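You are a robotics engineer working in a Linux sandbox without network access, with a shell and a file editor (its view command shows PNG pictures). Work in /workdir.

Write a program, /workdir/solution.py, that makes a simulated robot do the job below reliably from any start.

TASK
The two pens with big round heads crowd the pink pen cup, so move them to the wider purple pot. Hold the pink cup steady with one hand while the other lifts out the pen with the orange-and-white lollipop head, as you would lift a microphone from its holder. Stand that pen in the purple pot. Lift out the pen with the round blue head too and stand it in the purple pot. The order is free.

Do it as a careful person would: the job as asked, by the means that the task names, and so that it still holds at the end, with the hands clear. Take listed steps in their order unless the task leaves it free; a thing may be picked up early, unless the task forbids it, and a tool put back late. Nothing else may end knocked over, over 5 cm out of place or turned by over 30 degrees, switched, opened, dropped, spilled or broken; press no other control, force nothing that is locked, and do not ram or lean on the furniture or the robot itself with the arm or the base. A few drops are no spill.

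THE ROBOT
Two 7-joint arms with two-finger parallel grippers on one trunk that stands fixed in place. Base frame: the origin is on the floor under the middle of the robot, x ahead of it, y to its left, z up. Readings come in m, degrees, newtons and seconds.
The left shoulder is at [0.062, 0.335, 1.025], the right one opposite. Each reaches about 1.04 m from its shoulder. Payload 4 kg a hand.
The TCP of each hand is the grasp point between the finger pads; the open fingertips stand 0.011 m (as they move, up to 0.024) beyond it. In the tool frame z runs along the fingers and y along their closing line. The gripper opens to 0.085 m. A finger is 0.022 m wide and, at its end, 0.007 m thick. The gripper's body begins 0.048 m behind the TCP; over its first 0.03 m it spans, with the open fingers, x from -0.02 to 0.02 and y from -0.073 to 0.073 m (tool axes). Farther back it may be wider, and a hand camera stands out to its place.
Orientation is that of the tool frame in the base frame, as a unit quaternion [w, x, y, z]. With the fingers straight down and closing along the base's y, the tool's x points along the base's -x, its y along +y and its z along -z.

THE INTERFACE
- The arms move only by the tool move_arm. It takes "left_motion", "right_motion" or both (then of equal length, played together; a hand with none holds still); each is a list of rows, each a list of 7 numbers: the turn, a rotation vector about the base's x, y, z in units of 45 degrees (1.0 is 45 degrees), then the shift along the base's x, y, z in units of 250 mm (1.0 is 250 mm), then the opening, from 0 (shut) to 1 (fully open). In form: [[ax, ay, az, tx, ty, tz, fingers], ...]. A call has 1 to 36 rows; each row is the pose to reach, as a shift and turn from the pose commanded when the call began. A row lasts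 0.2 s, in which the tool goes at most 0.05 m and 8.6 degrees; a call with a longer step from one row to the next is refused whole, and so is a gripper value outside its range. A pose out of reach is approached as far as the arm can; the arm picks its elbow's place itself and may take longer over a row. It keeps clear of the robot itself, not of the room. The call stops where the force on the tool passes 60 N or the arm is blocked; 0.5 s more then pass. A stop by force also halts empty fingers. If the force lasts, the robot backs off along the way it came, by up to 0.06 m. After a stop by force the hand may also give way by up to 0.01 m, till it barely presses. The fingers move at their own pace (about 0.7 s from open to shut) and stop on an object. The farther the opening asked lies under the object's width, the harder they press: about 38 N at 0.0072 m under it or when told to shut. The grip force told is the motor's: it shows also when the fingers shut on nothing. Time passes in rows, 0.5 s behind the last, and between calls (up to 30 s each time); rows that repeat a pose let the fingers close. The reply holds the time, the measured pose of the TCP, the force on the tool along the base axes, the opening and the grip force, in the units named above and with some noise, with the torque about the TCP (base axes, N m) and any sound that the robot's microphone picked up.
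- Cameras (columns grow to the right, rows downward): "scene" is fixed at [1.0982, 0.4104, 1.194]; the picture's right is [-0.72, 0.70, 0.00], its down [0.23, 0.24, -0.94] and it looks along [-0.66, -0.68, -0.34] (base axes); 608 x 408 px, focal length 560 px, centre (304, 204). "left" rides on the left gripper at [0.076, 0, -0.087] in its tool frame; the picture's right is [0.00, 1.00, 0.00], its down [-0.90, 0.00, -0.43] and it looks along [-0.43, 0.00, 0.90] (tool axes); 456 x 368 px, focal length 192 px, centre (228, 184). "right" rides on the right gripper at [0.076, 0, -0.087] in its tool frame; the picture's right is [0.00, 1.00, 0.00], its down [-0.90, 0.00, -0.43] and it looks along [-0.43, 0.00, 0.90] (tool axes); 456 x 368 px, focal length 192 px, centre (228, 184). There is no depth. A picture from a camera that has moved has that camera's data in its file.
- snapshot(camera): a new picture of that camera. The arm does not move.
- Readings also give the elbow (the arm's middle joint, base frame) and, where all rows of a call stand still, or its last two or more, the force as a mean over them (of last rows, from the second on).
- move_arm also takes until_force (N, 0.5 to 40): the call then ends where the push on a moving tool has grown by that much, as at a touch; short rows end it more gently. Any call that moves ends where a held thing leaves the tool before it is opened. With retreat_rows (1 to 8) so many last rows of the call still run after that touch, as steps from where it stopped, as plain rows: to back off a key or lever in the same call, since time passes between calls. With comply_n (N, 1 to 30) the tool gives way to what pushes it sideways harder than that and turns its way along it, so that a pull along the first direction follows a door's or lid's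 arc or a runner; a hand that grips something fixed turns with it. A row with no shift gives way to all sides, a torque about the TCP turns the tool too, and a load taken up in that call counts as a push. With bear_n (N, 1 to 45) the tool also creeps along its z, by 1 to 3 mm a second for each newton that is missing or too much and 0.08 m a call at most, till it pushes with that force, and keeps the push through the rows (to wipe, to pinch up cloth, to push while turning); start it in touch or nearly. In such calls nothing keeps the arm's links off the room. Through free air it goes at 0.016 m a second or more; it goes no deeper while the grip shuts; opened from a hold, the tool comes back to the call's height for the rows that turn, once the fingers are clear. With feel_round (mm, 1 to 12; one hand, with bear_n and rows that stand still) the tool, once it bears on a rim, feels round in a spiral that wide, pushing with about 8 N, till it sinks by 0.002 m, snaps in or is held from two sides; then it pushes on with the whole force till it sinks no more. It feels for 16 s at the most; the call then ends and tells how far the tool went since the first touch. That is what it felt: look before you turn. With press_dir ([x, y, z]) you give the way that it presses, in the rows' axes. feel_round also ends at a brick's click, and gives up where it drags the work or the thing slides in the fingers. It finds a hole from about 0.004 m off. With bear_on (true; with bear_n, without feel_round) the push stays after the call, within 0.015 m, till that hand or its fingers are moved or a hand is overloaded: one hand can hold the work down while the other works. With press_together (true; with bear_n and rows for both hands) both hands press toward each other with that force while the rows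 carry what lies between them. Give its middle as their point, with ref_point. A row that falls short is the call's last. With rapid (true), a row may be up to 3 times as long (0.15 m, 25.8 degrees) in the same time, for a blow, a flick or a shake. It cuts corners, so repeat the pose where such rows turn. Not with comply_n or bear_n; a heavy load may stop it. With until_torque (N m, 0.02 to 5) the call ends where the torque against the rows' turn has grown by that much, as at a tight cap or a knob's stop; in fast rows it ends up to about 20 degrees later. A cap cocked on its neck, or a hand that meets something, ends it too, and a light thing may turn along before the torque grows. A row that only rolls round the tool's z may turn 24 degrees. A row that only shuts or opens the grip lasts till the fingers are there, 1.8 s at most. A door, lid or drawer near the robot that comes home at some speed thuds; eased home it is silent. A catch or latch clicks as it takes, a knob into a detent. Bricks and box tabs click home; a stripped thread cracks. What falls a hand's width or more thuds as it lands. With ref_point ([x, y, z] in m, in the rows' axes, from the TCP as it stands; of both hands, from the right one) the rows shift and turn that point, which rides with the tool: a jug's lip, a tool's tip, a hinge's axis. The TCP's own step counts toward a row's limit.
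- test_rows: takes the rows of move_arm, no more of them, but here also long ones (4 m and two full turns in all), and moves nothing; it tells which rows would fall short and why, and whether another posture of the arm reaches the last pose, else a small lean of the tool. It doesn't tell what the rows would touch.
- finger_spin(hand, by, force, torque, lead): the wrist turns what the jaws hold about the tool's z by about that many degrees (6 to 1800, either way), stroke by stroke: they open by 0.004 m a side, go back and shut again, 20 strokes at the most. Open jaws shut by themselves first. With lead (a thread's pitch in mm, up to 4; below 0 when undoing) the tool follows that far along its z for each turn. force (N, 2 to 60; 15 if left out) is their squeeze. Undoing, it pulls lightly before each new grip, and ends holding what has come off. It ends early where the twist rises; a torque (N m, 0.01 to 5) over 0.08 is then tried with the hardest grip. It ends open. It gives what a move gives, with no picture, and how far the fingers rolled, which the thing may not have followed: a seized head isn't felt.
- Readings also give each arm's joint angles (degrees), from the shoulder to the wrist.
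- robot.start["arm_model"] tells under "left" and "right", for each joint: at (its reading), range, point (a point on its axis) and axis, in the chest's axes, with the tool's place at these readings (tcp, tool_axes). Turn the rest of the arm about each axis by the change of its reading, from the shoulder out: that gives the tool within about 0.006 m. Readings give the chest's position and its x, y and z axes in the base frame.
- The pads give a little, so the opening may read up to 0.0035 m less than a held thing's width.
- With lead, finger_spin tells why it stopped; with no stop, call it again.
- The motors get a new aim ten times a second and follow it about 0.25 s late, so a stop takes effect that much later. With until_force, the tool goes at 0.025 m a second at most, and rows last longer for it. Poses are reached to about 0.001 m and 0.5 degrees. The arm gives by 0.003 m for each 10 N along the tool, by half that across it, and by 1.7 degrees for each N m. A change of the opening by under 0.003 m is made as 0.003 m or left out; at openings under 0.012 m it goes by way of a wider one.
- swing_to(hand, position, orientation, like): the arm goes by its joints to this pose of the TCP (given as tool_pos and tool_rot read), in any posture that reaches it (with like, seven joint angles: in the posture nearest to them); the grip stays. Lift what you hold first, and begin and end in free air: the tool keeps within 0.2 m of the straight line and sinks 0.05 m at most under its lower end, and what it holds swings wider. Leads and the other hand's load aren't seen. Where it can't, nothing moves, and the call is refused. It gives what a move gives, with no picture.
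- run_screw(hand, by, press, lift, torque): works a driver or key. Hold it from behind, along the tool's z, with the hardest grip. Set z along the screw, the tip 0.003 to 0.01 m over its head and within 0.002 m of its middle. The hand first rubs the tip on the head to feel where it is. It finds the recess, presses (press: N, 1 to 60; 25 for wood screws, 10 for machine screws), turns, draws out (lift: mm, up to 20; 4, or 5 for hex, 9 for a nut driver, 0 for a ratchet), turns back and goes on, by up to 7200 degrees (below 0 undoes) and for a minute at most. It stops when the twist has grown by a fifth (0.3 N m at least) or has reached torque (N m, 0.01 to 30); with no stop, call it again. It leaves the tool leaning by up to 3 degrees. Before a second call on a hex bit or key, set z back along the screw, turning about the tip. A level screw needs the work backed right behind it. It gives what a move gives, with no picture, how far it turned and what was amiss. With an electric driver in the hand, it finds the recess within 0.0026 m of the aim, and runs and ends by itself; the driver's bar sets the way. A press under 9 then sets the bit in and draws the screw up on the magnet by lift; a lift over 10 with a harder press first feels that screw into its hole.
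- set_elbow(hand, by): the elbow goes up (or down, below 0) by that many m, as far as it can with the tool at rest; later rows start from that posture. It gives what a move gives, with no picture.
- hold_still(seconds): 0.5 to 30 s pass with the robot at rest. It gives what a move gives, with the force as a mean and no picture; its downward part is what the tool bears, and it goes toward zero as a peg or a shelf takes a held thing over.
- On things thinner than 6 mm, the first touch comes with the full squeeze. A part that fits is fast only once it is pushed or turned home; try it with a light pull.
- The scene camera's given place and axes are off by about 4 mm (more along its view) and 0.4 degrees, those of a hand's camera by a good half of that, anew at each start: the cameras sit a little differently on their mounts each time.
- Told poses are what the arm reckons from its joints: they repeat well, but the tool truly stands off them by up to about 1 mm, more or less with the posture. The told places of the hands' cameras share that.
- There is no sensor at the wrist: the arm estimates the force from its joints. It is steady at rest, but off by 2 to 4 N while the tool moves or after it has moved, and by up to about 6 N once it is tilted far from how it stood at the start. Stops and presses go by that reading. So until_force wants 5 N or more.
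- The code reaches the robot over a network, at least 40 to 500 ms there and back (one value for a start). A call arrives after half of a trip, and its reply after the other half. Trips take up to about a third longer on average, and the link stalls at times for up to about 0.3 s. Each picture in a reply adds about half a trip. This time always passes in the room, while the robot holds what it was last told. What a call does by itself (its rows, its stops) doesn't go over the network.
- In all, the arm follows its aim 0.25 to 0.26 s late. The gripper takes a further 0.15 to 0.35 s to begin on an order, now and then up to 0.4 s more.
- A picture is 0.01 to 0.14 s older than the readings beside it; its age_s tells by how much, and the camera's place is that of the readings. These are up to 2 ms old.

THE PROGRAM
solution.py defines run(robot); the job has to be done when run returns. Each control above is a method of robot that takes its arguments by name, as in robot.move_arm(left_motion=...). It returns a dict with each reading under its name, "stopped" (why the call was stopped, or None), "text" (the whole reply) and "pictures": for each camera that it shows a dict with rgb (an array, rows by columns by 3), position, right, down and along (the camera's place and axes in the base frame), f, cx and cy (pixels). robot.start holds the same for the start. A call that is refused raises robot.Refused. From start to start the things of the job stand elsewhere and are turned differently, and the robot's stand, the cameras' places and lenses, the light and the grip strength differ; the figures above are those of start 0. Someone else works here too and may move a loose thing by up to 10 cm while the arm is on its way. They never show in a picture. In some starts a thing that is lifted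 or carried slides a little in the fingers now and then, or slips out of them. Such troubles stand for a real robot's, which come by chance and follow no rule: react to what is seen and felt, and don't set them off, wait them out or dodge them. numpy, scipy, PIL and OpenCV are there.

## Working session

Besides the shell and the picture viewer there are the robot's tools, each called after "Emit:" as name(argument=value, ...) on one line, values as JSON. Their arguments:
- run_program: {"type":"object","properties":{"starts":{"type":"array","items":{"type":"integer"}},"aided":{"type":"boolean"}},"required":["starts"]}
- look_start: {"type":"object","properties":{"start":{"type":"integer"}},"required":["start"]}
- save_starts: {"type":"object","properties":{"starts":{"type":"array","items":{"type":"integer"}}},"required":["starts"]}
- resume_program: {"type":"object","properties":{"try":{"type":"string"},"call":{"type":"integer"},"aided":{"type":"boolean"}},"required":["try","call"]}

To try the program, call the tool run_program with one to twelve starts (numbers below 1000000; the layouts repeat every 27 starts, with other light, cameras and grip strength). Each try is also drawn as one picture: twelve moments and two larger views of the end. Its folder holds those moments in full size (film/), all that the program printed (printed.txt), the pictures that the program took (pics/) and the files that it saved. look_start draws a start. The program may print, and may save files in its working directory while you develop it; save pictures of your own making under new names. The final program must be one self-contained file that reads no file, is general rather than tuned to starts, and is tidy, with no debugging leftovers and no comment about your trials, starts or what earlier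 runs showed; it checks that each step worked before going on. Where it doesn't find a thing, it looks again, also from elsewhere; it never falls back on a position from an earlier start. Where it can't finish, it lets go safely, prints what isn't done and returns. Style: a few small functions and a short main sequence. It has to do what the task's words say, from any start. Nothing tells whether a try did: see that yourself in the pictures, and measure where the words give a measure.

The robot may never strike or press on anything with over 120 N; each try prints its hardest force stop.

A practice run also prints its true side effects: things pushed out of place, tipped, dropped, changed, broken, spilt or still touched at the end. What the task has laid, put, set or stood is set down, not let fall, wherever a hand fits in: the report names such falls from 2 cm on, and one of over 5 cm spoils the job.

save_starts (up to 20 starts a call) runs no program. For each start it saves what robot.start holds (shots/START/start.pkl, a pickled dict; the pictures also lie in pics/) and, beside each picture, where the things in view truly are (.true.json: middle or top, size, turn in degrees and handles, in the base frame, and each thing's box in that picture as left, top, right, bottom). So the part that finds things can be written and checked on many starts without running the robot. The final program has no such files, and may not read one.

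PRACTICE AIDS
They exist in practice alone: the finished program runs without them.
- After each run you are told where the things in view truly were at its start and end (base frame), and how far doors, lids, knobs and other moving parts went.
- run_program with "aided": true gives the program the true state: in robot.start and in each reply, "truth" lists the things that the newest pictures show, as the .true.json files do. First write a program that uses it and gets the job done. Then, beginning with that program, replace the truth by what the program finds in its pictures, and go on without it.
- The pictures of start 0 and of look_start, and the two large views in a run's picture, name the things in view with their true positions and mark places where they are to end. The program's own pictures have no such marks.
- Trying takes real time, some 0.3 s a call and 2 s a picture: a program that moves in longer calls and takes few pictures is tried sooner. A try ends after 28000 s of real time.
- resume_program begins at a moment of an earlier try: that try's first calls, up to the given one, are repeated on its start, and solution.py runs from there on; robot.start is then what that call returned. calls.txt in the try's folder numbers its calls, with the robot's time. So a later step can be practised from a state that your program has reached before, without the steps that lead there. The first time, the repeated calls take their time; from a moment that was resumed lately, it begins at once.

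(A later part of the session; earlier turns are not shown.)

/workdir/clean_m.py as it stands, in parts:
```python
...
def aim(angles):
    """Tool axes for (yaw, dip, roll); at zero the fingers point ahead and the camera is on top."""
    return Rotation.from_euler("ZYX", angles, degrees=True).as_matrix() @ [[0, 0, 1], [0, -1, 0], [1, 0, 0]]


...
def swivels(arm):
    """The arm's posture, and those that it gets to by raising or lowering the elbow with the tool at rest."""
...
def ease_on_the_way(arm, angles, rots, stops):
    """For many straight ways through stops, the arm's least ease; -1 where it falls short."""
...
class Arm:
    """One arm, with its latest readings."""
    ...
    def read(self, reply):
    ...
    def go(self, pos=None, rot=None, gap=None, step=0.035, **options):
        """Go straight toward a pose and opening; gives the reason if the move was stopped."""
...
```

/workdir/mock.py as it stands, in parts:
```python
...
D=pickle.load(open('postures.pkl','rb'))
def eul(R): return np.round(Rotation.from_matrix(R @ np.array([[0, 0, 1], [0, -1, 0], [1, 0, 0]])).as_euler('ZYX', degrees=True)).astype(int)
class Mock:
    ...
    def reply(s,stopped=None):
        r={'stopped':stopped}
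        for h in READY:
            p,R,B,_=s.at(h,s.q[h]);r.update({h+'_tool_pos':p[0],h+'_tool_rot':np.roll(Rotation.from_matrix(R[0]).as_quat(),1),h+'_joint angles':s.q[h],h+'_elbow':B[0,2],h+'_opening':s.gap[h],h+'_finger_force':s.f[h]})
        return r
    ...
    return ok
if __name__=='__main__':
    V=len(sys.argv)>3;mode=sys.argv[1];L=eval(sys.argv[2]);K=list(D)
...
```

Emit:
run_program(starts=[306,307,308,309,310,311])

```text
start 306: the program ran to its end; ended at 164 s after 93 calls; force stops 0; side effects: none; picture: runs/016_start306/film.png
truly, at the start (base frame, m): pink pen cup middle [0.7, -0.13, 0.784], turned -90.0 degrees; lollipop pen middle [0.69, -0.143, 0.817], turned -93.0 degrees; pen pot middle [0.616, 0.064, 0.779], turned -154.0 degrees; blue topper pen middle [0.715, -0.141, 0.818], turned -91.0 degrees; lilac pen middle [0.684, -0.122, 0.813], turned -90.0 degrees; white pen middle [0.697, -0.113, 0.807], turned -90.0 degrees; bookmark ribbon middle [0.543, -0.463, 0.716]; wooden hanger middle [0.673, 0.321, 0.736], turned 157.0 degrees
truly, at the end (base frame, m): pink pen cup middle [0.699, -0.13, 0.784], turned -90.0 degrees; lollipop pen middle [0.629, 0.069, 0.804], turned -29.0 degrees; pen pot middle [0.616, 0.064, 0.779], turned -154.0 degrees; blue topper pen middle [0.626, 0.083, 0.809], turned -42.0 degrees; lilac pen middle [0.683, -0.121, 0.813], turned -91.0 degrees; white pen middle [0.697, -0.112, 0.807], turned -87.0 degrees; wooden hanger middle [0.673, 0.321, 0.736], turned 157.0 degrees; notebook cover middle [0.733, -0.402, 0.748], turned to -0.0 degrees (shut 0.0, open 182.0); black notebook middle [0.733, -0.403, 0.738], turned -103.0 degrees
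truly, parts that move: notebook cover turns from 0 (shut) to 182 (open) degrees: -0 at the start, -0 to -0 on the way, -0 at the end; lamp shade turns from 0 (shut) to -33 (open) degrees: -0 at the start, -0 to -0 on the way, -0 at the end; shoe box lid turns from 0 (shut) to 100 (open) degrees: 31.4 at the start, 31.4 to 31.4 on the way, 31.4 at the end; top pink drawer slides from 0 (shut) to 360 (open) mm: 0 at the start, 0 to 0 on the way, 0 at the end; monitor power button slides from 0 (shut) to 2 (open) mm: -0 at the start, -0 to -0 on the way, -0 at the end

start 307: the program ran to its end; ended at 172 s after 101 calls; force stops 0; side effects: none; picture: runs/016_start307/film.png
truly, at the start (base frame, m): pink pen cup middle [0.7, -0.13, 0.784], turned -90.0 degrees; lollipop pen middle [0.69, -0.143, 0.817], turned -93.0 degrees; pen pot middle [0.593, 0.044, 0.779], turned 135.0 degrees; blue topper pen middle [0.715, -0.141, 0.818], turned -91.0 degrees; lilac pen middle [0.684, -0.122, 0.813], turned -90.0 degrees; white pen middle [0.697, -0.113, 0.807], turned -90.0 degrees; bookmark ribbon middle [0.543, -0.463, 0.716]; wooden hanger middle [0.673, 0.321, 0.736], turned 157.0 degrees; notebook cover middle [0.733, -0.402, 0.748], turned to -0.0 degrees (shut 0.0, open 182.0); black notebook middle [0.733, -0.403, 0.738], turned -103.0 degrees
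truly, at the end (base frame, m): pink pen cup middle [0.7, -0.13, 0.784], turned -90.0 degrees; lollipop pen middle [0.584, 0.034, 0.804], turned 53.0 degrees; pen pot middle [0.593, 0.044, 0.779], turned 135.0 degrees; blue topper pen middle [0.603, 0.057, 0.805], turned 31.0 degrees; lilac pen middle [0.683, -0.122, 0.813], turned -90.0 degrees; white pen middle [0.697, -0.112, 0.807], turned -86.0 degrees; notebook cover middle [0.733, -0.402, 0.748], turned to -0.0 degrees (shut 0.0, open 182.0); black notebook middle [0.733, -0.403, 0.738], turned -103.0 degrees; bookmark ribbon middle [0.543, -0.463, 0.716]; wooden hanger middle [0.673, 0.321, 0.736], turned 157.0 degrees
truly, parts that move: notebook cover turns from 0 (shut) to 182 (open) degrees: -0 at the start, -0 to -0 on the way, -0 at the end; shoe box lid turns from 0 (shut) to 100 (open) degrees: 31.4 at the start, 31.4 to 31.4 on the way, 31.4 at the end; monitor power button slides from 0 (shut) to 2 (open) mm: -0 at the start, -0 to -0 on the way, -0 at the end; top pink drawer slides from 0 (shut) to 360 (open) mm: 0 at the start, 0 to 0 on the way, 0 at the end
Trouble: stopped in row 8 (left hand): the arm was blocked (forearm on something outside); the commanded pose is now the measured one

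start 308: the program ran to its end; ended at 199 s after 105 calls; force stops 0; side effects: none; picture: runs/016_start308/film.png
truly, at the start (base frame, m): pink pen cup middle [0.8, -0.08, 0.784], turned -90.0 degrees; lollipop pen middle [0.79, -0.093, 0.817], turned -93.0 degrees; pen pot middle [0.878, 0.108, 0.779], turned -27.0 degrees; blue topper pen middle [0.815, -0.091, 0.818], turned -91.0 degrees; bookmark ribbon middle [0.643, -0.413, 0.716]
truly, at the end (base frame, m): pink pen cup middle [0.8, -0.08, 0.784], turned -90.0 degrees; lollipop pen middle [0.889, 0.118, 0.804], turned -48.0 degrees; pen pot middle [0.878, 0.108, 0.779], turned -27.0 degrees; blue topper pen middle [0.863, 0.104, 0.804], turned 84.0 degrees; white pen middle [0.797, -0.062, 0.807], turned -86.0 degrees; lilac pen middle [0.783, -0.072, 0.813], turned -90.0 degrees; wooden hanger middle [0.773, 0.371, 0.736], turned 157.0 degrees; notebook cover middle [0.833, -0.352, 0.748], turned to -0.0 degrees (shut 0.0, open 182.0); black notebook middle [0.833, -0.353, 0.738], turned -103.0 degrees; monitor middle [1.226, -0.017, 0.886], turned -89.0 degrees
truly, parts that move: notebook cover turns from 0 (shut) to 182 (open) degrees: -0 at the start, -0 to -0 on the way, -0 at the end; shoe box lid turns from 0 (shut) to 100 (open) degrees: 31.4 at the start, 31.4 to 31.4 on the way, 31.4 at the end; top pink drawer slides from 0 (shut) to 360 (open) mm: 0 at the start, 0 to 0 on the way, 0 at the end; monitor power button slides from 0 (shut) to 2 (open) mm: -0 at the start, -0 to -0 on the way, -0 at the end

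start 309: the program ran to its end; ended at 184 s after 98 calls; force stops 0; side effects: none; picture: runs/016_start309/film.png
truly, at the start (base frame, m): pink pen cup middle [0.75, -0.08, 0.784], turned -90.0 degrees; lollipop pen middle [0.74, -0.093, 0.817], turned -93.0 degrees; pen pot middle [0.975, 0.091, 0.779], turned -130.0 degrees; blue topper pen middle [0.765, -0.091, 0.818], turned -91.0 degrees; bookmark ribbon middle [0.593, -0.413, 0.716]; lilac pen middle [0.734, -0.072, 0.813], turned -90.0 degrees; white pen middle [0.747, -0.063, 0.807], turned -90.0 degrees
truly, at the end (base frame, m): pink pen cup middle [0.749, -0.08, 0.784], turned -90.0 degrees; lollipop pen middle [0.969, 0.103, 0.804], turned -85.0 degrees; pen pot middle [0.975, 0.091, 0.779], turned -130.0 degrees; blue topper pen middle [0.957, 0.088, 0.805], turned -143.0 degrees; white pen middle [0.747, -0.062, 0.807], turned -87.0 degrees; lilac pen middle [0.733, -0.072, 0.813], turned -90.0 degrees; monitor middle [1.176, -0.017, 0.886], turned -89.0 degrees; wooden hanger middle [0.723, 0.371, 0.736], turned 157.0 degrees; notebook cover middle [0.783, -0.352, 0.748], turned to -0.0 degrees (shut 0.0, open 182.0); black notebook middle [0.783, -0.353, 0.738], turned -103.0 degrees; monitor cord middle [1.132, -0.165, 0.655]
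truly, parts that move: notebook cover turns from 0 (shut) to 182 (open) degrees: -0 at the start, -0 to -0 on the way, -0 at the end; lamp shade turns from 0 (shut) to -33 (open) degrees: -0 at the start, -0 to -0 on the way, -0 at the end; shoe box lid turns from 0 (shut) to 100 (open) degrees: 31.4 at the start, 31.4 to 31.4 on the way, 31.4 at the end; monitor power button slides from 0 (shut) to 2 (open) mm: -0 at the start, -0 to -0 on the way, -0 at the end; top pink drawer slides from 0 (shut) to 360 (open) mm: 0 at the start, 0 to 0 on the way, 0 at the end

start 310: the program ran to its end; ended at 157 s after 95 calls; force stops 0; side effects: none; picture: runs/016_start310/film.png
truly, at the start (base frame, m): pink pen cup middle [0.8, -0.03, 0.784], turned -90.0 degrees; lollipop pen middle [0.79, -0.043, 0.817], turned -93.0 degrees; pen pot middle [0.691, 0.029, 0.779], turned 116.0 degrees; blue topper pen middle [0.815, -0.041, 0.818], turned -91.0 degrees; bookmark ribbon middle [0.643, -0.363, 0.716]; lilac pen middle [0.784, -0.022, 0.813], turned -90.0 degrees; white pen middle [0.797, -0.013, 0.807], turned -90.0 degrees
truly, at the end (base frame, m): pink pen cup middle [0.8, -0.03, 0.784], turned -90.0 degrees; lollipop pen middle [0.691, 0.043, 0.804], turned -160.0 degrees; pen pot middle [0.691, 0.029, 0.779], turned 116.0 degrees; blue topper pen middle [0.697, 0.016, 0.804], turned 165.0 degrees; lilac pen middle [0.784, -0.022, 0.813], turned -90.0 degrees; white pen middle [0.797, -0.013, 0.807], turned -88.0 degrees; notebook cover middle [0.833, -0.302, 0.748], turned to -0.0 degrees (shut 0.0, open 182.0); black notebook middle [0.833, -0.303, 0.738], turned -103.0 degrees; bookmark ribbon middle [0.643, -0.363, 0.716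]
truly, parts that move: notebook cover turns from 0 (shut) to 182 (open) degrees: -0 at the start, -0 to -0 on the way, -0 at the end; monitor power button slides from 0 (shut) to 2 (open) mm: -0 at the start, -0 to -0 on the way, -0 at the end

start 311: the program ran to its end; ended at 160 s after 97 calls; force stops 0; side effects: none; picture: runs/016_start311/film.png
truly, at the start (base frame, m): pink pen cup middle [0.7, -0.13, 0.784], turned -90.0 degrees; lollipop pen middle [0.69, -0.143, 0.817], turned -93.0 degrees; pen pot middle [0.588, -0.117, 0.779], turned 76.0 degrees; blue topper pen middle [0.715, -0.141, 0.818], turned -91.0 degrees; white pen middle [0.697, -0.113, 0.807], turned -90.0 degrees; lilac pen middle [0.684, -0.122, 0.813], turned -90.0 degrees; bookmark ribbon middle [0.543, -0.463, 0.716]; wooden hanger middle [0.673, 0.321, 0.736], turned 157.0 degrees
truly, at the end (base frame, m): pink pen cup middle [0.702, -0.129, 0.784], turned -90.0 degrees; lollipop pen middle [0.603, -0.115, 0.804], turned 66.0 degrees; pen pot middle [0.588, -0.117, 0.779], turned 76.0 degrees; blue topper pen middle [0.572, -0.11, 0.805], turned -35.0 degrees; lilac pen middle [0.684, -0.123, 0.812], turned -92.0 degrees; white pen middle [0.691, -0.116, 0.807], turned -86.0 degrees; notebook cover middle [0.733, -0.402, 0.748], turned to -0.0 degrees (shut 0.0, open 182.0); black notebook middle [0.733, -0.403, 0.738], turned -103.0 degrees; bookmark ribbon middle [0.543, -0.463, 0.716]
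truly, parts that move: notebook cover turns from 0 (shut) to 182 (open) degrees: -0 at the start, -0 to -0 on the way, -0 at the end; top pink drawer slides from 0 (shut) to 360 (open) mm: 0 at the start, 0 to 0 on the way, 0 at the end
```

```bash
cd /workdir && grep -v "fit_\|snap" runs/016_start307/log.txt | cut -c1-220; cat m1.txt
```

```text
2.5 swing r [ 0.522 -0.218  1.015] [ 66  73 -72] g85.3 f0 F[-2  0  0] el[ 0.29 -0.55  1.3 ] q[134 -50  85  94  45  74  88]  
5.0 swing r [ 0.584 -0.199  1.007] [ 56  56 -37] g85.3 f0 F[-1  0  0] el[ 0.27 -0.56  1.31] q[130 -48  95  99  39  48  53]  
7.5 swing r [ 0.656 -0.229  1.021] [42 40 -1] g85.3 f0 F[-2  0 -1] el[ 0.24 -0.57  1.32] q[125 -46 104 104  34  21  18]  
9.6 swing l [0.534 0.145 0.967] [-167   84   11] g85.3 f0 F[0 1 2] el[0.33 0.35 1.35] q[ -2  40 -41  73  21  80 141]  
12.3 swing l [0.513 0.132 0.96 ] [140  86 -67] g85.3 f0 F[ 1 -1  0] el[0.34 0.35 1.34] q[ -3  42 -52  77  32  81 103]  
15.0 swing l [0.505 0.112 0.965] [  58   85 -176] g85.3 f0 F[0 1 1] el[0.35 0.36 1.33] q[ -5  44 -64  82  44  81  64]  
17.7 swing l [0.506 0.085 0.986] [  9  79 108] g85.3 f0 F[0 1 0] el[0.35 0.37 1.32] q[ -6  45 -76  87  56  81  26]  
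20.5 swing l [0.518 0.09  0.987] [ 6 69 75] g85.3 f0 F[1 0 0] el[0.36 0.39 1.32] q[ -8  47 -82  94  68  80 -14]  
23.3 swing l [0.533 0.083 1.002] [-1 59 38] g85.3 f0 F[0 1 0] el[0.36 0.4  1.31] q[-10  49 -89 101  80  81 -53]  
26.1 swing l [0.543 0.067 1.032] [-10  48  -3] g85.3 f0 F[ 0  1 -2] el[0.37 0.41 1.3 ] q[-13  51 -96 108  93  82 -93]  
28.4 set_e r [ 0.656 -0.228  1.021] [42 40 -1] g85.3 f0 F[-1  0  0] el[ 0.24 -0.56  1.33] q[126 -44 106 104  28  20  24]  
30.2 move_ r [ 0.655 -0.384  0.97 ] [80 30  0] g85.3 f0 F[0 1 0] el[ 0.3  -0.67  1.1 ] q[123 -80  92  60  21  80  81]  
32.3 move_ l [ 0.607 -0.094  0.969] [-20  30   0] g85.3 f0 F[1 3 0] el[0.43 0.29 1.22] q[   8   64  -76  103  128   76 -103]  
34.0 move_ r [ 0.675 -0.275  0.97 ] [80 12  0] g85.3 f0 F[0 1 0] el[ 0.32 -0.66  1.02] q[127 -92  88  69  17  65  82]  
  choose right n38 [95 12  0] gaps [137, 26, 22, 25, 36, 110] (0.4s)
38.5 move_ r [ 0.706 -0.199  0.81 ] [95 11  0] g85.3 f0 F[1 0 0] el[ 0.42 -0.52  0.93] q[ 150 -104   90   33   19   88  102]  
40.5 move_ r [ 0.701 -0.132  0.795] [95 12  0] g85.3 f0 F[0 0 1] el[ 0.42 -0.51  0.92] q[ 152 -106   90   41   20   78  100]  
41.9 move_ r [ 0.701 -0.133  0.796] [95 12  0] g60.5 f0 F[0 1 1] el[ 0.42 -0.51  0.92] q[ 152 -106   90   41   20   78  100]  
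43.5 move_ r [ 0.701 -0.133  0.796] [95 12  0] g55.5 f18 F[0 1 1] el[ 0.42 -0.51  0.92] q[ 152 -106   90   41   20   78  100]  
  choose left n465 [-79  52   0] gaps [30, 117, 0, 16, 18, 30] (1.5s)
48.2 move_ l [ 0.671 -0.121  0.97 ] [-79  51   0] g45.3 f0 F[ 1  0 -1] el[0.46 0.32 1.14] q[  2  74 -92  52  64  66  25]  
49.1 move_ l [ 0.672 -0.12   0.929] [-79  51   0] g45.3 f0 F[1 2 0] el[0.47 0.33 1.12] q[  1  78 -91  56  66  62  23]  
52.5 move_ l [ 0.679 -0.15   0.894] [-79  51   0] g45.3 f0 F[1 2 0] el[0.47 0.3  1.1 ] q[  6  80 -89  52  67  60  25]  
53.8 move_ l [ 0.679 -0.15   0.894] [-79  51   0] g32.9 f18 F[ 1  0 -1] el[0.47 0.3  1.1 ] q[  6  81 -89  51  66  60  26]  
56.2 move_ l [ 0.677 -0.148  1.071] [-79  51   0] g32.9 f17 F[ 0  0 -1] el[0.44 0.25 1.19] q[ 14  67 -94  29  61  79  32]  
57.4 move_ r [ 0.701 -0.133  0.796] [95 12  0] g71.6 f0 F[0 1 1] el[ 0.42 -0.51  0.92] q[ 152 -106   90   41   20   78  100]  
58.9 move_ r [ 0.706 -0.196  0.825] [95 12  0] g71.6 f0 F[1 0 0] el[ 0.42 -0.53  0.94] q[ 150 -103   89   35   20   87  100]  
60.5 move_ r [ 0.705 -0.196  0.969] [95 12  0] g71.6 f0 F[-1  0  0] el[ 0.42 -0.55  1.02] q[147 -92  87  42  15  86  88]  
62.6 set_e r [ 0.706 -0.198  0.968] [95 12  0] g71.6 f0 F[-1  0  0] el[ 0.43 -0.52  0.95] q[ 151 -100   56   42   45   92   77]  
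64.6 move_ r [ 0.631 -0.402  0.972] [80 20  0] g85.3 f0 F[0 2 0] el[ 0.29 -0.67  0.95] q[ 123 -101   57   63   48   92   66]  
68.2 set_e l [ 0.677 -0.148  1.07 ] [-79  51   0] g32.9 f18 F[ 0  1 -2] el[0.44 0.25 1.18] q[  14   70 -104   29   72   81   30]  
  choose left n1944 [-22  42   4] gaps [138, 42, 177, 141, 139, 339] (2.1s)
72.7 move_ l [ 0.589 -0.016  1.071] [-32  44   4] g32.9 f17 F[ 2  2 -1] el[0.3  0.39 1.37] q[-11  36 -74  97  77  43 -56] stopped in row 8 (left hand): the arm was blocked (forearm on something outside); the commanded po
73.4 move_ l [ 0.589 -0.016  1.071] [-32  44   4] g32.9 f18 F[1 2 0] el[0.3  0.39 1.37] q[-11  36 -74  97  77  43 -56]  
74.2 move_ l [ 0.589 -0.016  1.071] [-32  44   4] g32.9 f18 F[1 2 0] el[0.3  0.39 1.37] q[-11  36 -74  97  77  43 -56]  
75.9 move_ r [ 0.543 -0.272  0.97 ] [80 12  0] g85.3 f0 F[-1  0 -1] el[ 0.25 -0.67  0.86] q[ 117 -113   59   98   51   70   50]  
79.3 set_e l [ 0.589 -0.016  1.07 ] [-32  44   4] g32.9 f18 F[1 2 0] el[0.36 0.41 1.3 ] q[-13  49 -91  97  90  60 -60]  
  choose left n1944 [-25  35   1] gaps [158, 42, 196, 161, 159, 227] (1.7s)
80.5 move_ l [0.552 0.029 1.07 ] [-25  35   0] g32.9 f18 F[ 2  1 -1] el[0.32 0.44 1.33] q[-20  44 -92 116 105  59 -90]  
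82.2 move_ r [ 0.561 -0.133  0.971] [80 20  0] g85.3 f0 F[-1  1  2] el[ 0.33 -0.64  0.94] q[ 130 -103   66  105   64   54   32]  
84.5 move_ r [ 0.653 -0.125  0.971] [110  12   0] g85.3 f0 F[0 0 1] el[ 0.46 -0.46  0.97] q[160 -99  56  36  43 102  80]  
88.8 set_e l [0.551 0.029 1.07 ] [-25  35   1] g32.9 f17 F[0 0 0] el[0.4  0.44 1.25] q[ -16   59 -106  116  110   80  -84]  
  choose left n1944 [-7 36  5] gaps [133, 41, 171, 137, 133, 95] (1.9s)
90.0 move_ l [0.565 0.015 1.07 ] [-7 36  5] g32.9 f18 F[0 2 0] el[0.4  0.35 1.28] q[ -1  54 -95 105 107  93 -93]  
91.5 move_ l [0.564 0.015 1.002] [-7 36  5] g32.9 f18 F[2 0 1] el[0.42 0.34 1.24] q[   1   60  -89  111  114   92 -102]  
93.5 move_ l [0.565 0.014 0.915] [-7 36  5] g32.9 f18 F[1 0 3] el[0.45 0.32 1.19] q[   4   67  -80  116  124   93 -111]  
95.9 move_ l [0.566 0.014 0.89 ] [-7 36  5] g32.9 f18 F[0 0 1] el[0.45 0.31 1.17] q[   4   70  -77  117  126   93 -112] stopped in row 9 (left hand): the force on the tool changed by as much as was asked; the commanded p
97.1 move_ l [0.565 0.015 0.89 ] [-7 36  5] g49.3 f0 F[0 0 1] el[0.45 0.31 1.17] q[   4   70  -78  117  126   93 -113]  
98.6 move_ l [0.513 0.021 0.944] [-7 36  5] g49.3 f0 F[1 0 0] el[0.43 0.3  1.22] q[   6   63  -85  122  116   99 -115]  
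99.4 move_ l [0.513 0.021 0.971] [-7 36  5] g49.3 f0 F[ 0  1 -1] el[0.42 0.31 1.24] q[   5   60  -87  120  113   98 -113]  
102.2 move_ r [ 0.514 -0.238  0.97 ] [90 20  0] g85.3 f0 F[-1  1  1] el[ 0.29 -0.66  0.9 ] q[ 123 -108   58   97   50   77   48]  
103.7 move_ l [0.493 0.064 0.971] [-10  30   0] g85.3 f0 F[ 1 -1 -1] el[0.41 0.33 1.26] q[   2   57  -84  134  119   99 -127]  
106.2 move_ r [ 0.565 -0.102  0.97 ] [80 12  0] g85.3 f0 F[-1  1  0] el[ 0.34 -0.61  0.88] q[ 134 -112   64  106   67   50   34]  
110.3 move_ r [ 0.655 -0.382  0.97 ] [80 12  0] g85.3 f0 F[-1  1  0] el[ 0.31 -0.65  0.92] q[ 127 -106   53   59   48   90   68]  
112.3 move_ l [ 0.605 -0.092  0.97 ] [-20  30   0] g85.3 f0 F[0 2 0] el[0.44 0.29 1.21] q[   8   65  -78  104  130   78 -102]  
114.6 move_ r [ 0.674 -0.276  0.97 ] [80 12  0] g85.3 f0 F[-1  1 -1] el[ 0.34 -0.62  0.9 ] q[ 133 -108   56   70   50   77   62]  
117.2 set_e r [ 0.674 -0.276  0.97 ] [80 12  0] g85.3 f0 F[ 0  0 -1] el[ 0.33 -0.64  0.93] q[ 130 -104   64   70   42   73   67]  
  choose right n38 [85 18  0] gaps [128, 152, 25, 25, 34, 95] (0.3s)
118.9 move_ r [ 0.694 -0.196  0.817] [85 18  0] g85.3 f0 F[ 0  2 -1] el[ 0.37 -0.58  0.88] q[ 140 -111   71   61   49   71   78]  
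120.9 move_ r [ 0.7   -0.135  0.797] [85 18  0] g85.3 f0 F[0 1 1] el[ 0.38 -0.55  0.87] q[ 145 -113   72   63   50   65   77]  
122.1 move_ r [ 0.7   -0.135  0.797] [85 18  0] g60.5 f0 F[0 1 1] el[ 0.38 -0.55  0.87] q[ 145 -113   72   63   50   65   77]  
123.5 move_ r [ 0.7   -0.135  0.797] [85 18  0] g56.1 f18 F[0 1 1] el[ 0.38 -0.55  0.87] q[ 145 -113   72   63   50   65   77]  
  choose left n456 [-27  53 -23] gaps [24, 108, 108, 18, 19, 21] (1.5s)
127.0 move_ l [ 0.701 -0.094  0.97 ] [-27  53 -23] g40.3 f0 F[ 1  1 -1] el[0.45 0.29 1.17] q[  7  70 -88  66  99  71 -73]  
128.0 move_ l [ 0.702 -0.094  0.924] [-27  53 -23] g40.3 f0 F[2 1 1] el[0.46 0.3  1.15] q[  6  73 -86  70 102  68 -77]  
131.1 move_ l [ 0.726 -0.107  0.888] [-27  53 -23] g40.3 f0 F[2 1 1] el[0.46 0.28 1.13] q[  9  77 -84  64 103  65 -74]  
132.5 move_ l [ 0.726 -0.107  0.888] [-27  53 -23] g27.6 f18 F[1 1 1] el[0.46 0.28 1.13] q[  9  77 -84  64 104  65 -74]  
135.0 move_ l [ 0.725 -0.107  1.07 ] [-27  53 -23] g27.6 f17 F[ 1  1 -1] el[0.43 0.25 1.21] q[ 15  64 -90  45  92  77 -58]  
136.4 move_ r [ 0.7   -0.135  0.797] [85 18  0] g72.8 f0 F[-1  1  1] el[ 0.38 -0.55  0.87] q[ 145 -113   72   63   50   65   77]  
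138.7 move_ r [ 0.694 -0.195  0.832] [85 18  0] g72.8 f0 F[1 1 1] el[ 0.37 -0.58  0.89] q[ 140 -110   71   62   48   71   76]  
140.2 move_ r [ 0.694 -0.195  0.97 ] [85 18  0] g72.8 f0 F[-1  0 -1] el[ 0.39 -0.59  0.97] q[140 -98  67  64  44  73  65]  
142.3 move_ r [ 0.681 -0.364  0.97 ] [80 12  0] g85.3 f0 F[0 1 0] el[ 0.33 -0.65  0.95] q[ 129 -101   63   55   39   86   74]  
  choose left n1944 [ -9  54 -12] gaps [161, 40, 35, 153, 153, 357] (2.2s)
147.1 move_ l [0.607 0.077 1.07 ] [ -9  54 -12] g27.6 f18 F[0 0 0] el[0.39 0.42 1.28] q[-13  54 -98  90  88  85 -84]  
150.3 move_ r [ 0.562 -0.134  0.97 ] [80 12  0] g85.3 f0 F[0 2 0] el[ 0.31 -0.65  0.93] q[ 127 -104   74  105   53   44   46]  
152.5 move_ r [ 0.654 -0.125  0.97 ] [110  12   0] g85.3 f0 F[-1  0  2] el[ 0.46 -0.47  0.98] q[159 -97  65  36  35 100  83]  
156.3 set_e l [0.608 0.077 1.07 ] [ -9  54 -12] g27.6 f18 F[ 0  0 -2] el[0.36 0.41 1.31] q[-13  48 -90  89  82  77 -83]  
  choose left n1944 [-12  51  -9] gaps [162, 41, 30, 157, 158, 145] (1.8s)
157.3 move_ l [0.606 0.078 1.071] [-13  51  -9] g27.6 f18 F[2 0 0] el[0.35 0.43 1.31] q[-16  47 -91  94  84  73 -80]  
158.6 move_ l [0.607 0.078 1.006] [-13  51  -9] g27.6 f17 F[1 1 1] el[0.37 0.43 1.29] q[-16  51 -86 101  92  69 -88]  
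160.7 move_ l [0.606 0.079 0.918] [-13  51  -9] g27.6 f18 F[1 1 1] el[0.4  0.42 1.25] q[-13  58 -79 108 104  66 -99]  
163.1 move_ l [0.608 0.077 0.894] [-13  51  -9] g27.6 f18 F[0 1 0] el[0.41 0.42 1.24] q[ -12   60  -77  109  107   66 -102] stopped in row 9 (left hand): the force on the tool changed by as much as was asked; the command
164.5 move_ l [0.606 0.077 0.895] [-13  51  -9] g44.0 f0 F[1 1 0] el[0.41 0.42 1.24] q[ -12   60  -77  109  107   66 -102]  
166.4 move_ l [0.566 0.087 0.96 ] [-12  51  -9] g44.0 f0 F[ 1  0 -1] el[0.37 0.43 1.29] q[ -16   51  -84  112   97   67 -100]  
167.2 move_ l [0.566 0.087 0.97 ] [-13  51  -9] g44.0 f0 F[ 0  0 -2] el[0.36 0.43 1.3 ] q[-16  50 -85 111  95  67 -98]  
168.9 move_ r [ 0.591 -0.214  0.97 ] [90 12  0] g85.3 f0 F[-1  1  0] el[ 0.32 -0.64  0.92] q[ 129 -105   66   83   40   71   63]  
170.3 move_ l [0.491 0.045 0.971] [ 0 30  0] g84.9 f0 F[ 2 -1  0] el[0.36 0.26 1.31] q[  15   48  -70  125  108   94 -137]  
172.0 move_ r [ 0.565 -0.102  0.97 ] [80 12  0] g85.3 f0 F[0 1 0] el[ 0.33 -0.64  0.93] q[ 130 -104   75  106   55   40   43]  
moved 7 7 FAIL  n77 e7 worst 9 ('l', 'hand', 'lift_pen', 'move_pen') 47s cup[ 0.75 -0.08] pot[ 1.015 -0.01 ] ['Trouble: no free way for the left hand', 'Trouble: the right arm fell short']
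```

View /workdir/runs/016_start307/film.png

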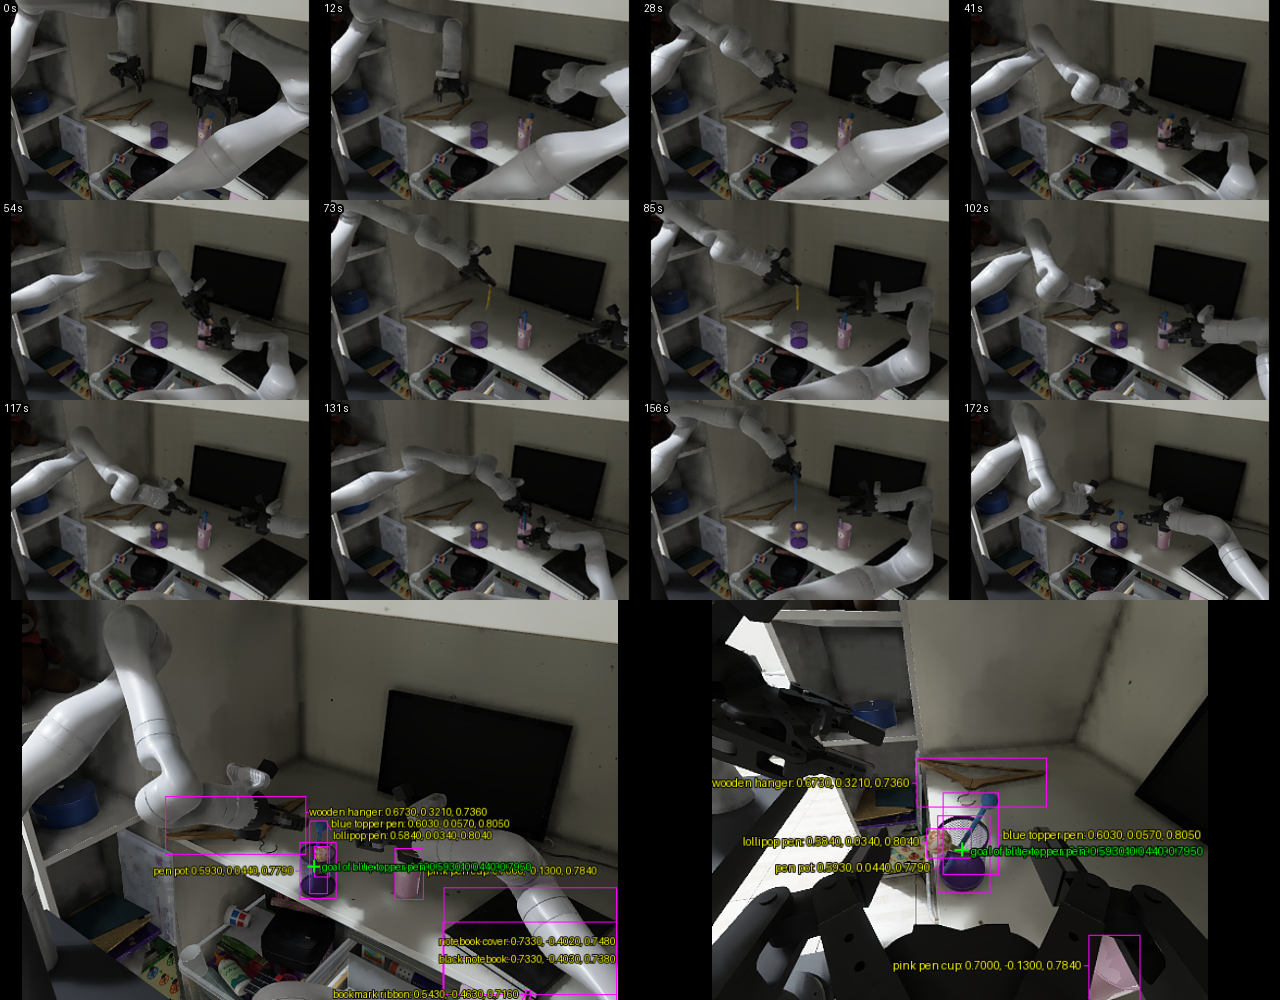

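```bash
cd /workdir && cat > t1.py <<'E'
import pickle
exec(open('mock.py').read().split("if __name__")[0])
m=Mock(D[10]);m.q['left']=np.array([14,67,-94,29,61,79,32.]);m.q['right']=np.array([123,-101,57,63,48,92,66.]);m.start={**D[10],**m.reply()}
L,R=Arm(m,'left'),Arm(m,'right');L.other,R.other=R,L
P=swivels(L);print(L.pos,eul(L.rot))
rot=aim([-22,42,4]);n=len(P.angles)
e=ease_on_the_way(L,P.angles,np.tile(rot,(n,1,1)),[np.tile([.571,.012,1.07],(n,1))])
for a,el,x in zip(P.angles,P.elbow,e):
    m.q['left']=a;L.read(m.reply());L.go(np.array([.589,-.016,1.071]),aim([-32,44,4]))
    print(a.round(),el,round(x,3),'->',L.angles.round(),L.now.elbow)
E
OMP_NUM_THREADS=1 python3 t1.py; grep -B1 set_e runs/016*/log.txt | grep -v fit_ | cut -c1-170 | head -80; head -30 runs/016_start307/calls.txt
```

```text
[ 0.675 -0.148  1.076] [-79  51   0]
runs/016_start306/log.txt:27.3 set_e r [ 0.656 -0.229  1.022] [42 40 -1] g85.3 f0 F[-2 -1  0] el[ 0.24 -0.56  1.33] q[126 -44 106 104  28  20  23]  
--
runs/016_start306/log.txt-58.5 move_ r [ 0.699 -0.199  0.971] [90 12  0] g70.7 f0 F[-5 -2 -2] el[ 0.39 -0.58  1.02] q[141 -92  87  54  16  75  85]  
runs/016_start306/log.txt:60.6 set_e r [ 0.699 -0.199  0.97 ] [90 12  0] g70.7 f0 F[-2 -3 -2] el[ 0.4  -0.56  0.94] q[ 145 -102   59   54   44   83   72]  
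runs/016_start306/log.txt-62.6 move_ r [ 0.625 -0.406  0.971] [80 20  0] g85.3 f0 F[-2 -1 -2] el[ 0.28 -0.68  0.95] q[ 122 -101   59   64   46   90   67]  
runs/016_start306/log.txt:66.0 set_e l [ 0.671 -0.149  1.069] [-32  30  30] g32.7 f18 F[ 0  2 -1] el[0.42 0.31 1.24] q[  6  60 -81  83 115  56 -44]  
--
runs/016_start306/log.txt-130.3 move_ r [ 0.673 -0.395  0.97 ] [80 12  0] g85.3 f0 F[-3 -2 -2] el[ 0.32 -0.65  0.95] q[ 128 -101   61   51   40   90   75]  
runs/016_start306/log.txt:134.6 set_e l [ 0.718 -0.139  1.069] [-65  48 -22] g27.5 f19 F[ 1  1 -1] el[0.46 0.25 1.13] q[  13   76 -123   38   98   80  -10]  
--
runs/016_start307/log.txt:28.4 set_e r [ 0.656 -0.228  1.021] [42 40 -1] g85.3 f0 F[-1  0  0] el[ 0.24 -0.56  1.33] q[126 -44 106 104  28  20  24]  
--
runs/016_start307/log.txt-60.5 move_ r [ 0.705 -0.196  0.969] [95 12  0] g71.6 f0 F[-1  0  0] el[ 0.42 -0.55  1.02] q[147 -92  87  42  15  86  88]  
runs/016_start307/log.txt:62.6 set_e r [ 0.706 -0.198  0.968] [95 12  0] g71.6 f0 F[-1  0  0] el[ 0.43 -0.52  0.95] q[ 151 -100   56   42   45   92   77]  
runs/016_start307/log.txt-64.6 move_ r [ 0.631 -0.402  0.972] [80 20  0] g85.3 f0 F[0 2 0] el[ 0.29 -0.67  0.95] q[ 123 -101   57   63   48   92   66]  
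runs/016_start307/log.txt:68.2 set_e l [ 0.677 -0.148  1.07 ] [-79  51   0] g32.9 f18 F[ 0  1 -2] el[0.44 0.25 1.18] q[  14   70 -104   29   72   81   30]  
--
runs/016_start307/log.txt-75.9 move_ r [ 0.543 -0.272  0.97 ] [80 12  0] g85.3 f0 F[-1  0 -1] el[ 0.25 -0.67  0.86] q[ 117 -113   59   98   51   70   50]  
runs/016_start307/log.txt:79.3 set_e l [ 0.589 -0.016  1.07 ] [-32  44   4] g32.9 f18 F[1 2 0] el[0.36 0.41 1.3 ] q[-13  49 -91  97  90  60 -60]  
--
runs/016_start307/log.txt:88.8 set_e l [0.551 0.029 1.07 ] [-25  35   1] g32.9 f17 F[0 0 0] el[0.4  0.44 1.25] q[ -16   59 -106  116  110   80  -84]  
--
runs/016_start307/log.txt:117.2 set_e r [ 0.674 -0.276  0.97 ] [80 12  0] g85.3 f0 F[ 0  0 -1] el[ 0.33 -0.64  0.93] q[ 130 -104   64   70   42   73   67]  
--
runs/016_start307/log.txt:156.3 set_e l [0.608 0.077 1.07 ] [ -9  54 -12] g27.6 f18 F[ 0  0 -2] el[0.36 0.41 1.31] q[-13  48 -90  89  82  77 -83]  
--
runs/016_start308/log.txt-64.0 move_ r [ 0.725 -0.357  0.97 ] [80 12  0] g85.3 f0 F[0 0 1] el[ 0.36 -0.62  1.  ] q[134 -95  76  41  26  87  83]  
runs/016_start308/log.txt:67.4 set_e l [ 0.77  -0.1    1.071] [-32  28  31] g32.6 f16 F[ 0 -2  0] el[0.39 0.32 1.28] q[  4  53 -59  73 101  31 -36]  
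--
runs/016_start308/log.txt-snap 7 right
runs/016_start308/log.txt:76.2 set_e r [ 0.816 -0.061  0.97 ] [70 12  0] g85.3 f0 F[-1 -1  0] el[ 0.44 -0.5   1.07] q[154 -84 104  57  -3  40  88]  
--
runs/016_start308/log.txt-105.3 move_ r [ 0.818 -0.154  0.97 ] [80 12  0] g85.3 f0 F[-2 -1  1] el[ 0.45 -0.48  1.04] q[157 -89  96  28   6  75  89]  
runs/016_start308/log.txt:106.8 set_e l [0.779 0.125 0.97 ] [-10  30   0] g85.3 f0 F[ 0 -2  1] el[0.39 0.42 1.27] q[ -14   56  -60   96  128   46 -101]  
--
runs/016_start308/log.txt:173.9 set_e l [0.846 0.079 1.07 ] [-10  22  -4] g27.5 f16 F[ 0 -3  0] el[0.36 0.32 1.32] q[   2   46  -36   80  120   30 -110]  
--
runs/016_start308/log.txt-190.6 move_ r [ 0.788 -0.135  0.97 ] [70 12  0] g85.3 f0 F[-1  1  1] el[ 0.41 -0.56  1.06] q[144 -86  99  64   4  43  86]  
runs/016_start308/log.txt:192.3 set_e l [0.81  0.124 0.97 ] [-45  29  -1] g43.2 f0 F[ 1 -2  1] el[0.37 0.4  1.3 ] q[-11  50 -22  79 104 -26 -68]  
--
runs/016_start309/log.txt-snap 7 right
runs/016_start309/log.txt:81.1 set_e r [ 0.881 -0.065  0.97 ] [60 12  0] g85.1 f0 F[-1 -1  0] el[ 0.45 -0.47  1.07] q[158 -85 104  51  -2  32  85]  
--
runs/016_start309/log.txt:88.1 set_e l [0.924 0.093 1.071] [-17  29   6] g32.7 f19 F[1 2 0] el[0.4  0.34 1.27] q[  0  55 -39  54  65  23 -33]  
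--
runs/016_start309/log.txt-123.0 move_ r [ 0.748 -0.084  0.797] [80 18  0] g56.8 f20 F[0 0 0] el[ 0.43 -0.52  0.97] q[151 -98 104  57   9  48  96]  
runs/016_start309/log.txt:128.1 set_e l [ 0.652 -0.061  0.97 ] [-10  20   0] g85.1 f0 F[3 1 1] el[ 0.07 -0.06  1.17] q[ 90  68  78 106  31 -20 -96]  
--
runs/016_start309/log.txt:164.8 set_e l [0.963 0.131 1.069] [-39  29 -22] g28.1 f19 F[0 2 0] el[0.45 0.24 1.14] q[  14   73   89   25   50  -66 -147]  
--
runs/016_start310/log.txt-snap 7 right
runs/016_start310/log.txt:64.2 set_e r [ 0.662 -0.143  0.97 ] [80 12  0] g85.2 f0 F[2 1 1] el[ 0.37 -0.58  0.89] q[ 140 -110   58   83   59   62   50]  
--
runs/016_start310/log.txt:95.4 set_e r [ 0.774 -0.175  0.97 ] [80 12  0] g85.2 f0 F[ 2 -2  0] el[ 0.42 -0.53  0.96] q[ 149 -100   62   48   44   72   72]  
--
runs/016_start310/log.txt-120.3 move_ r [ 0.773 -0.292  0.971] [80 11  0] g85.2 f0 F[ 4 -1  1] el[ 0.41 -0.55  0.98] q[146 -97  62  31  39  88  82]  
runs/016_start310/log.txt:123.8 set_e l [ 0.818 -0.037  1.071] [-62  38 -18] g27.6 f20 F[ 0  0 -3] el[0.46 0.34 1.14] q[   0   75 -106   32   71   65   10]  
--
runs/016_start310/log.txt-snap 17 right
runs/016_start310/log.txt:129.8 set_e r [ 0.663 -0.142  0.969] [80 12  0] g85.2 f0 F[3 0 1] el[ 0.37 -0.58  0.89] q[ 139 -109   60   83   57   60   52]  
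--
runs/016_start310/log.txt:137.5 set_e l [0.688 0.005 1.069] [-7 41 -2] g27.6 f20 F[-1 -1 -7] el[0.37 0.33 1.31] q[  1  48 -72  82  94  67 -81]  
--
runs/016_start310/log.txt-152.1 move_ r [ 0.646 -0.232  0.97 ] [90 20  0] g85.2 f0 F[ 2 -1  2] el[ 0.37 -0.6   0.94] q[ 138 -102   57   67   51   84   62]  
runs/016_start310/log.txt:153.5 set_e l [0.647 0.028 0.97 ] [-31  42  -7] g43.9 f0 F[ 1  1 -4] el[0.36 0.42 1.3 ] q[-15  50 -69 103 102  38 -81]  
--
runs/016_start311/log.txt:29.4 set_e r [ 0.656 -0.229  1.022] [43 40 -1] g85.0 f0 F[ 2 -1  0] el[ 0.24 -0.56  1.33] q[126 -44 107 104  26  20  26]  
--
runs/016_start311/log.txt-61.1 move_ r [ 0.706 -0.197  0.97 ] [95 12  0] g71.8 f0 F[ 4 -2 -1] el[ 0.42 -0.55  1.02] q[148 -91  88  41  14  87  88]  
runs/016_start311/log.txt:63.7 set_e r [ 0.707 -0.197  0.97 ] [95 12  0] g71.8 f0 F[ 3 -2 -1] el[ 0.42 -0.54  1.02] q[148 -91  87  41  15  87  88]  
--
runs/016_start311/log.txt-69.6 move_ l [ 0.597 -0.08   1.071] [-21  25   0] g32.8 f20 F[ 0  1 -1] el[0.37 0.31 1.31] q[   5   48  -75  104  120   69 -103]  
runs/016_start311/log.txt:71.6 set_e r [ 0.625 -0.405  0.97 ] [80 20  0] g85.0 f0 F[ 3 -2  0] el[ 0.27 -0.67  1.15] q[120 -73 117  64 -10  80 102]  
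--
runs/016_start311/log.txt-snap 7 right
runs/016_start311/log.txt:75.2 set_e r [ 0.556 -0.293  0.971] [80 20  0] g85.0 f0 F[3 0 0] el[ 0.26 -0.6   1.28] q[124 -54 139  94 -38  67 126]  
--
runs/016_start311/log.txt-129.5 move_ r [ 0.672 -0.395  0.97 ] [80 12  0] g85.0 f0 F[5 0 0] el[ 0.33 -0.62  1.15] q[131 -74 138  52 -33  90 113]  
runs/016_start311/log.txt:132.9 set_e l [ 0.717 -0.139  1.069] [-50  40  -1] g27.7 f21 F[ 0  1 -1] el[0.44 0.32 1.2 ] q[  3  66 -89  61  82  53 -19]  
--
1 2.5 s swing_to
2 5.0 s swing_to
3 7.5 s swing_to
4 9.6 s swing_to
5 12.3 s swing_to
6 15.0 s swing_to
7 17.7 s swing_to
8 20.5 s swing_to
9 23.3 s swing_to
10 26.1 s swing_to
11 26.2 s snapshot
12 26.5 s snapshot
13 28.4 s set_elbow
14 30.2 s move_arm
15 32.3 s move_arm
16 34.0 s move_arm
17 34.1 s snapshot
18 34.3 s snapshot
19 38.5 s move_arm
20 38.6 s snapshot
21 38.8 s snapshot
22 40.5 s move_arm
23 41.9 s move_arm
24 43.5 s move_arm
25 48.2 s move_arm
26 49.1 s move_arm
27 49.3 s snapshot
28 52.5 s move_arm
29 53.8 s move_arm
30 56.2 s move_armTraceback (most recent call last):
  File "/workdir/t1.py", line 9, in <module>
    m.q['left']=a;L.read(m.reply());L.go(np.array([.589,-.016,1.071]),aim([-32,44,4]))
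                                    ~~~~^^^^^^^^^^^^^^^^^^^^^^^^^^^^^^^^^^^^^^^^^^^^^^
  File "<string>", line 450, in go
  File "<string>", line 43, in move_arm
KeyError: Pen(name='lollipop pen', colour='orange', shaft_colour='yellow', radius=0.0165, length=0.1535)
```

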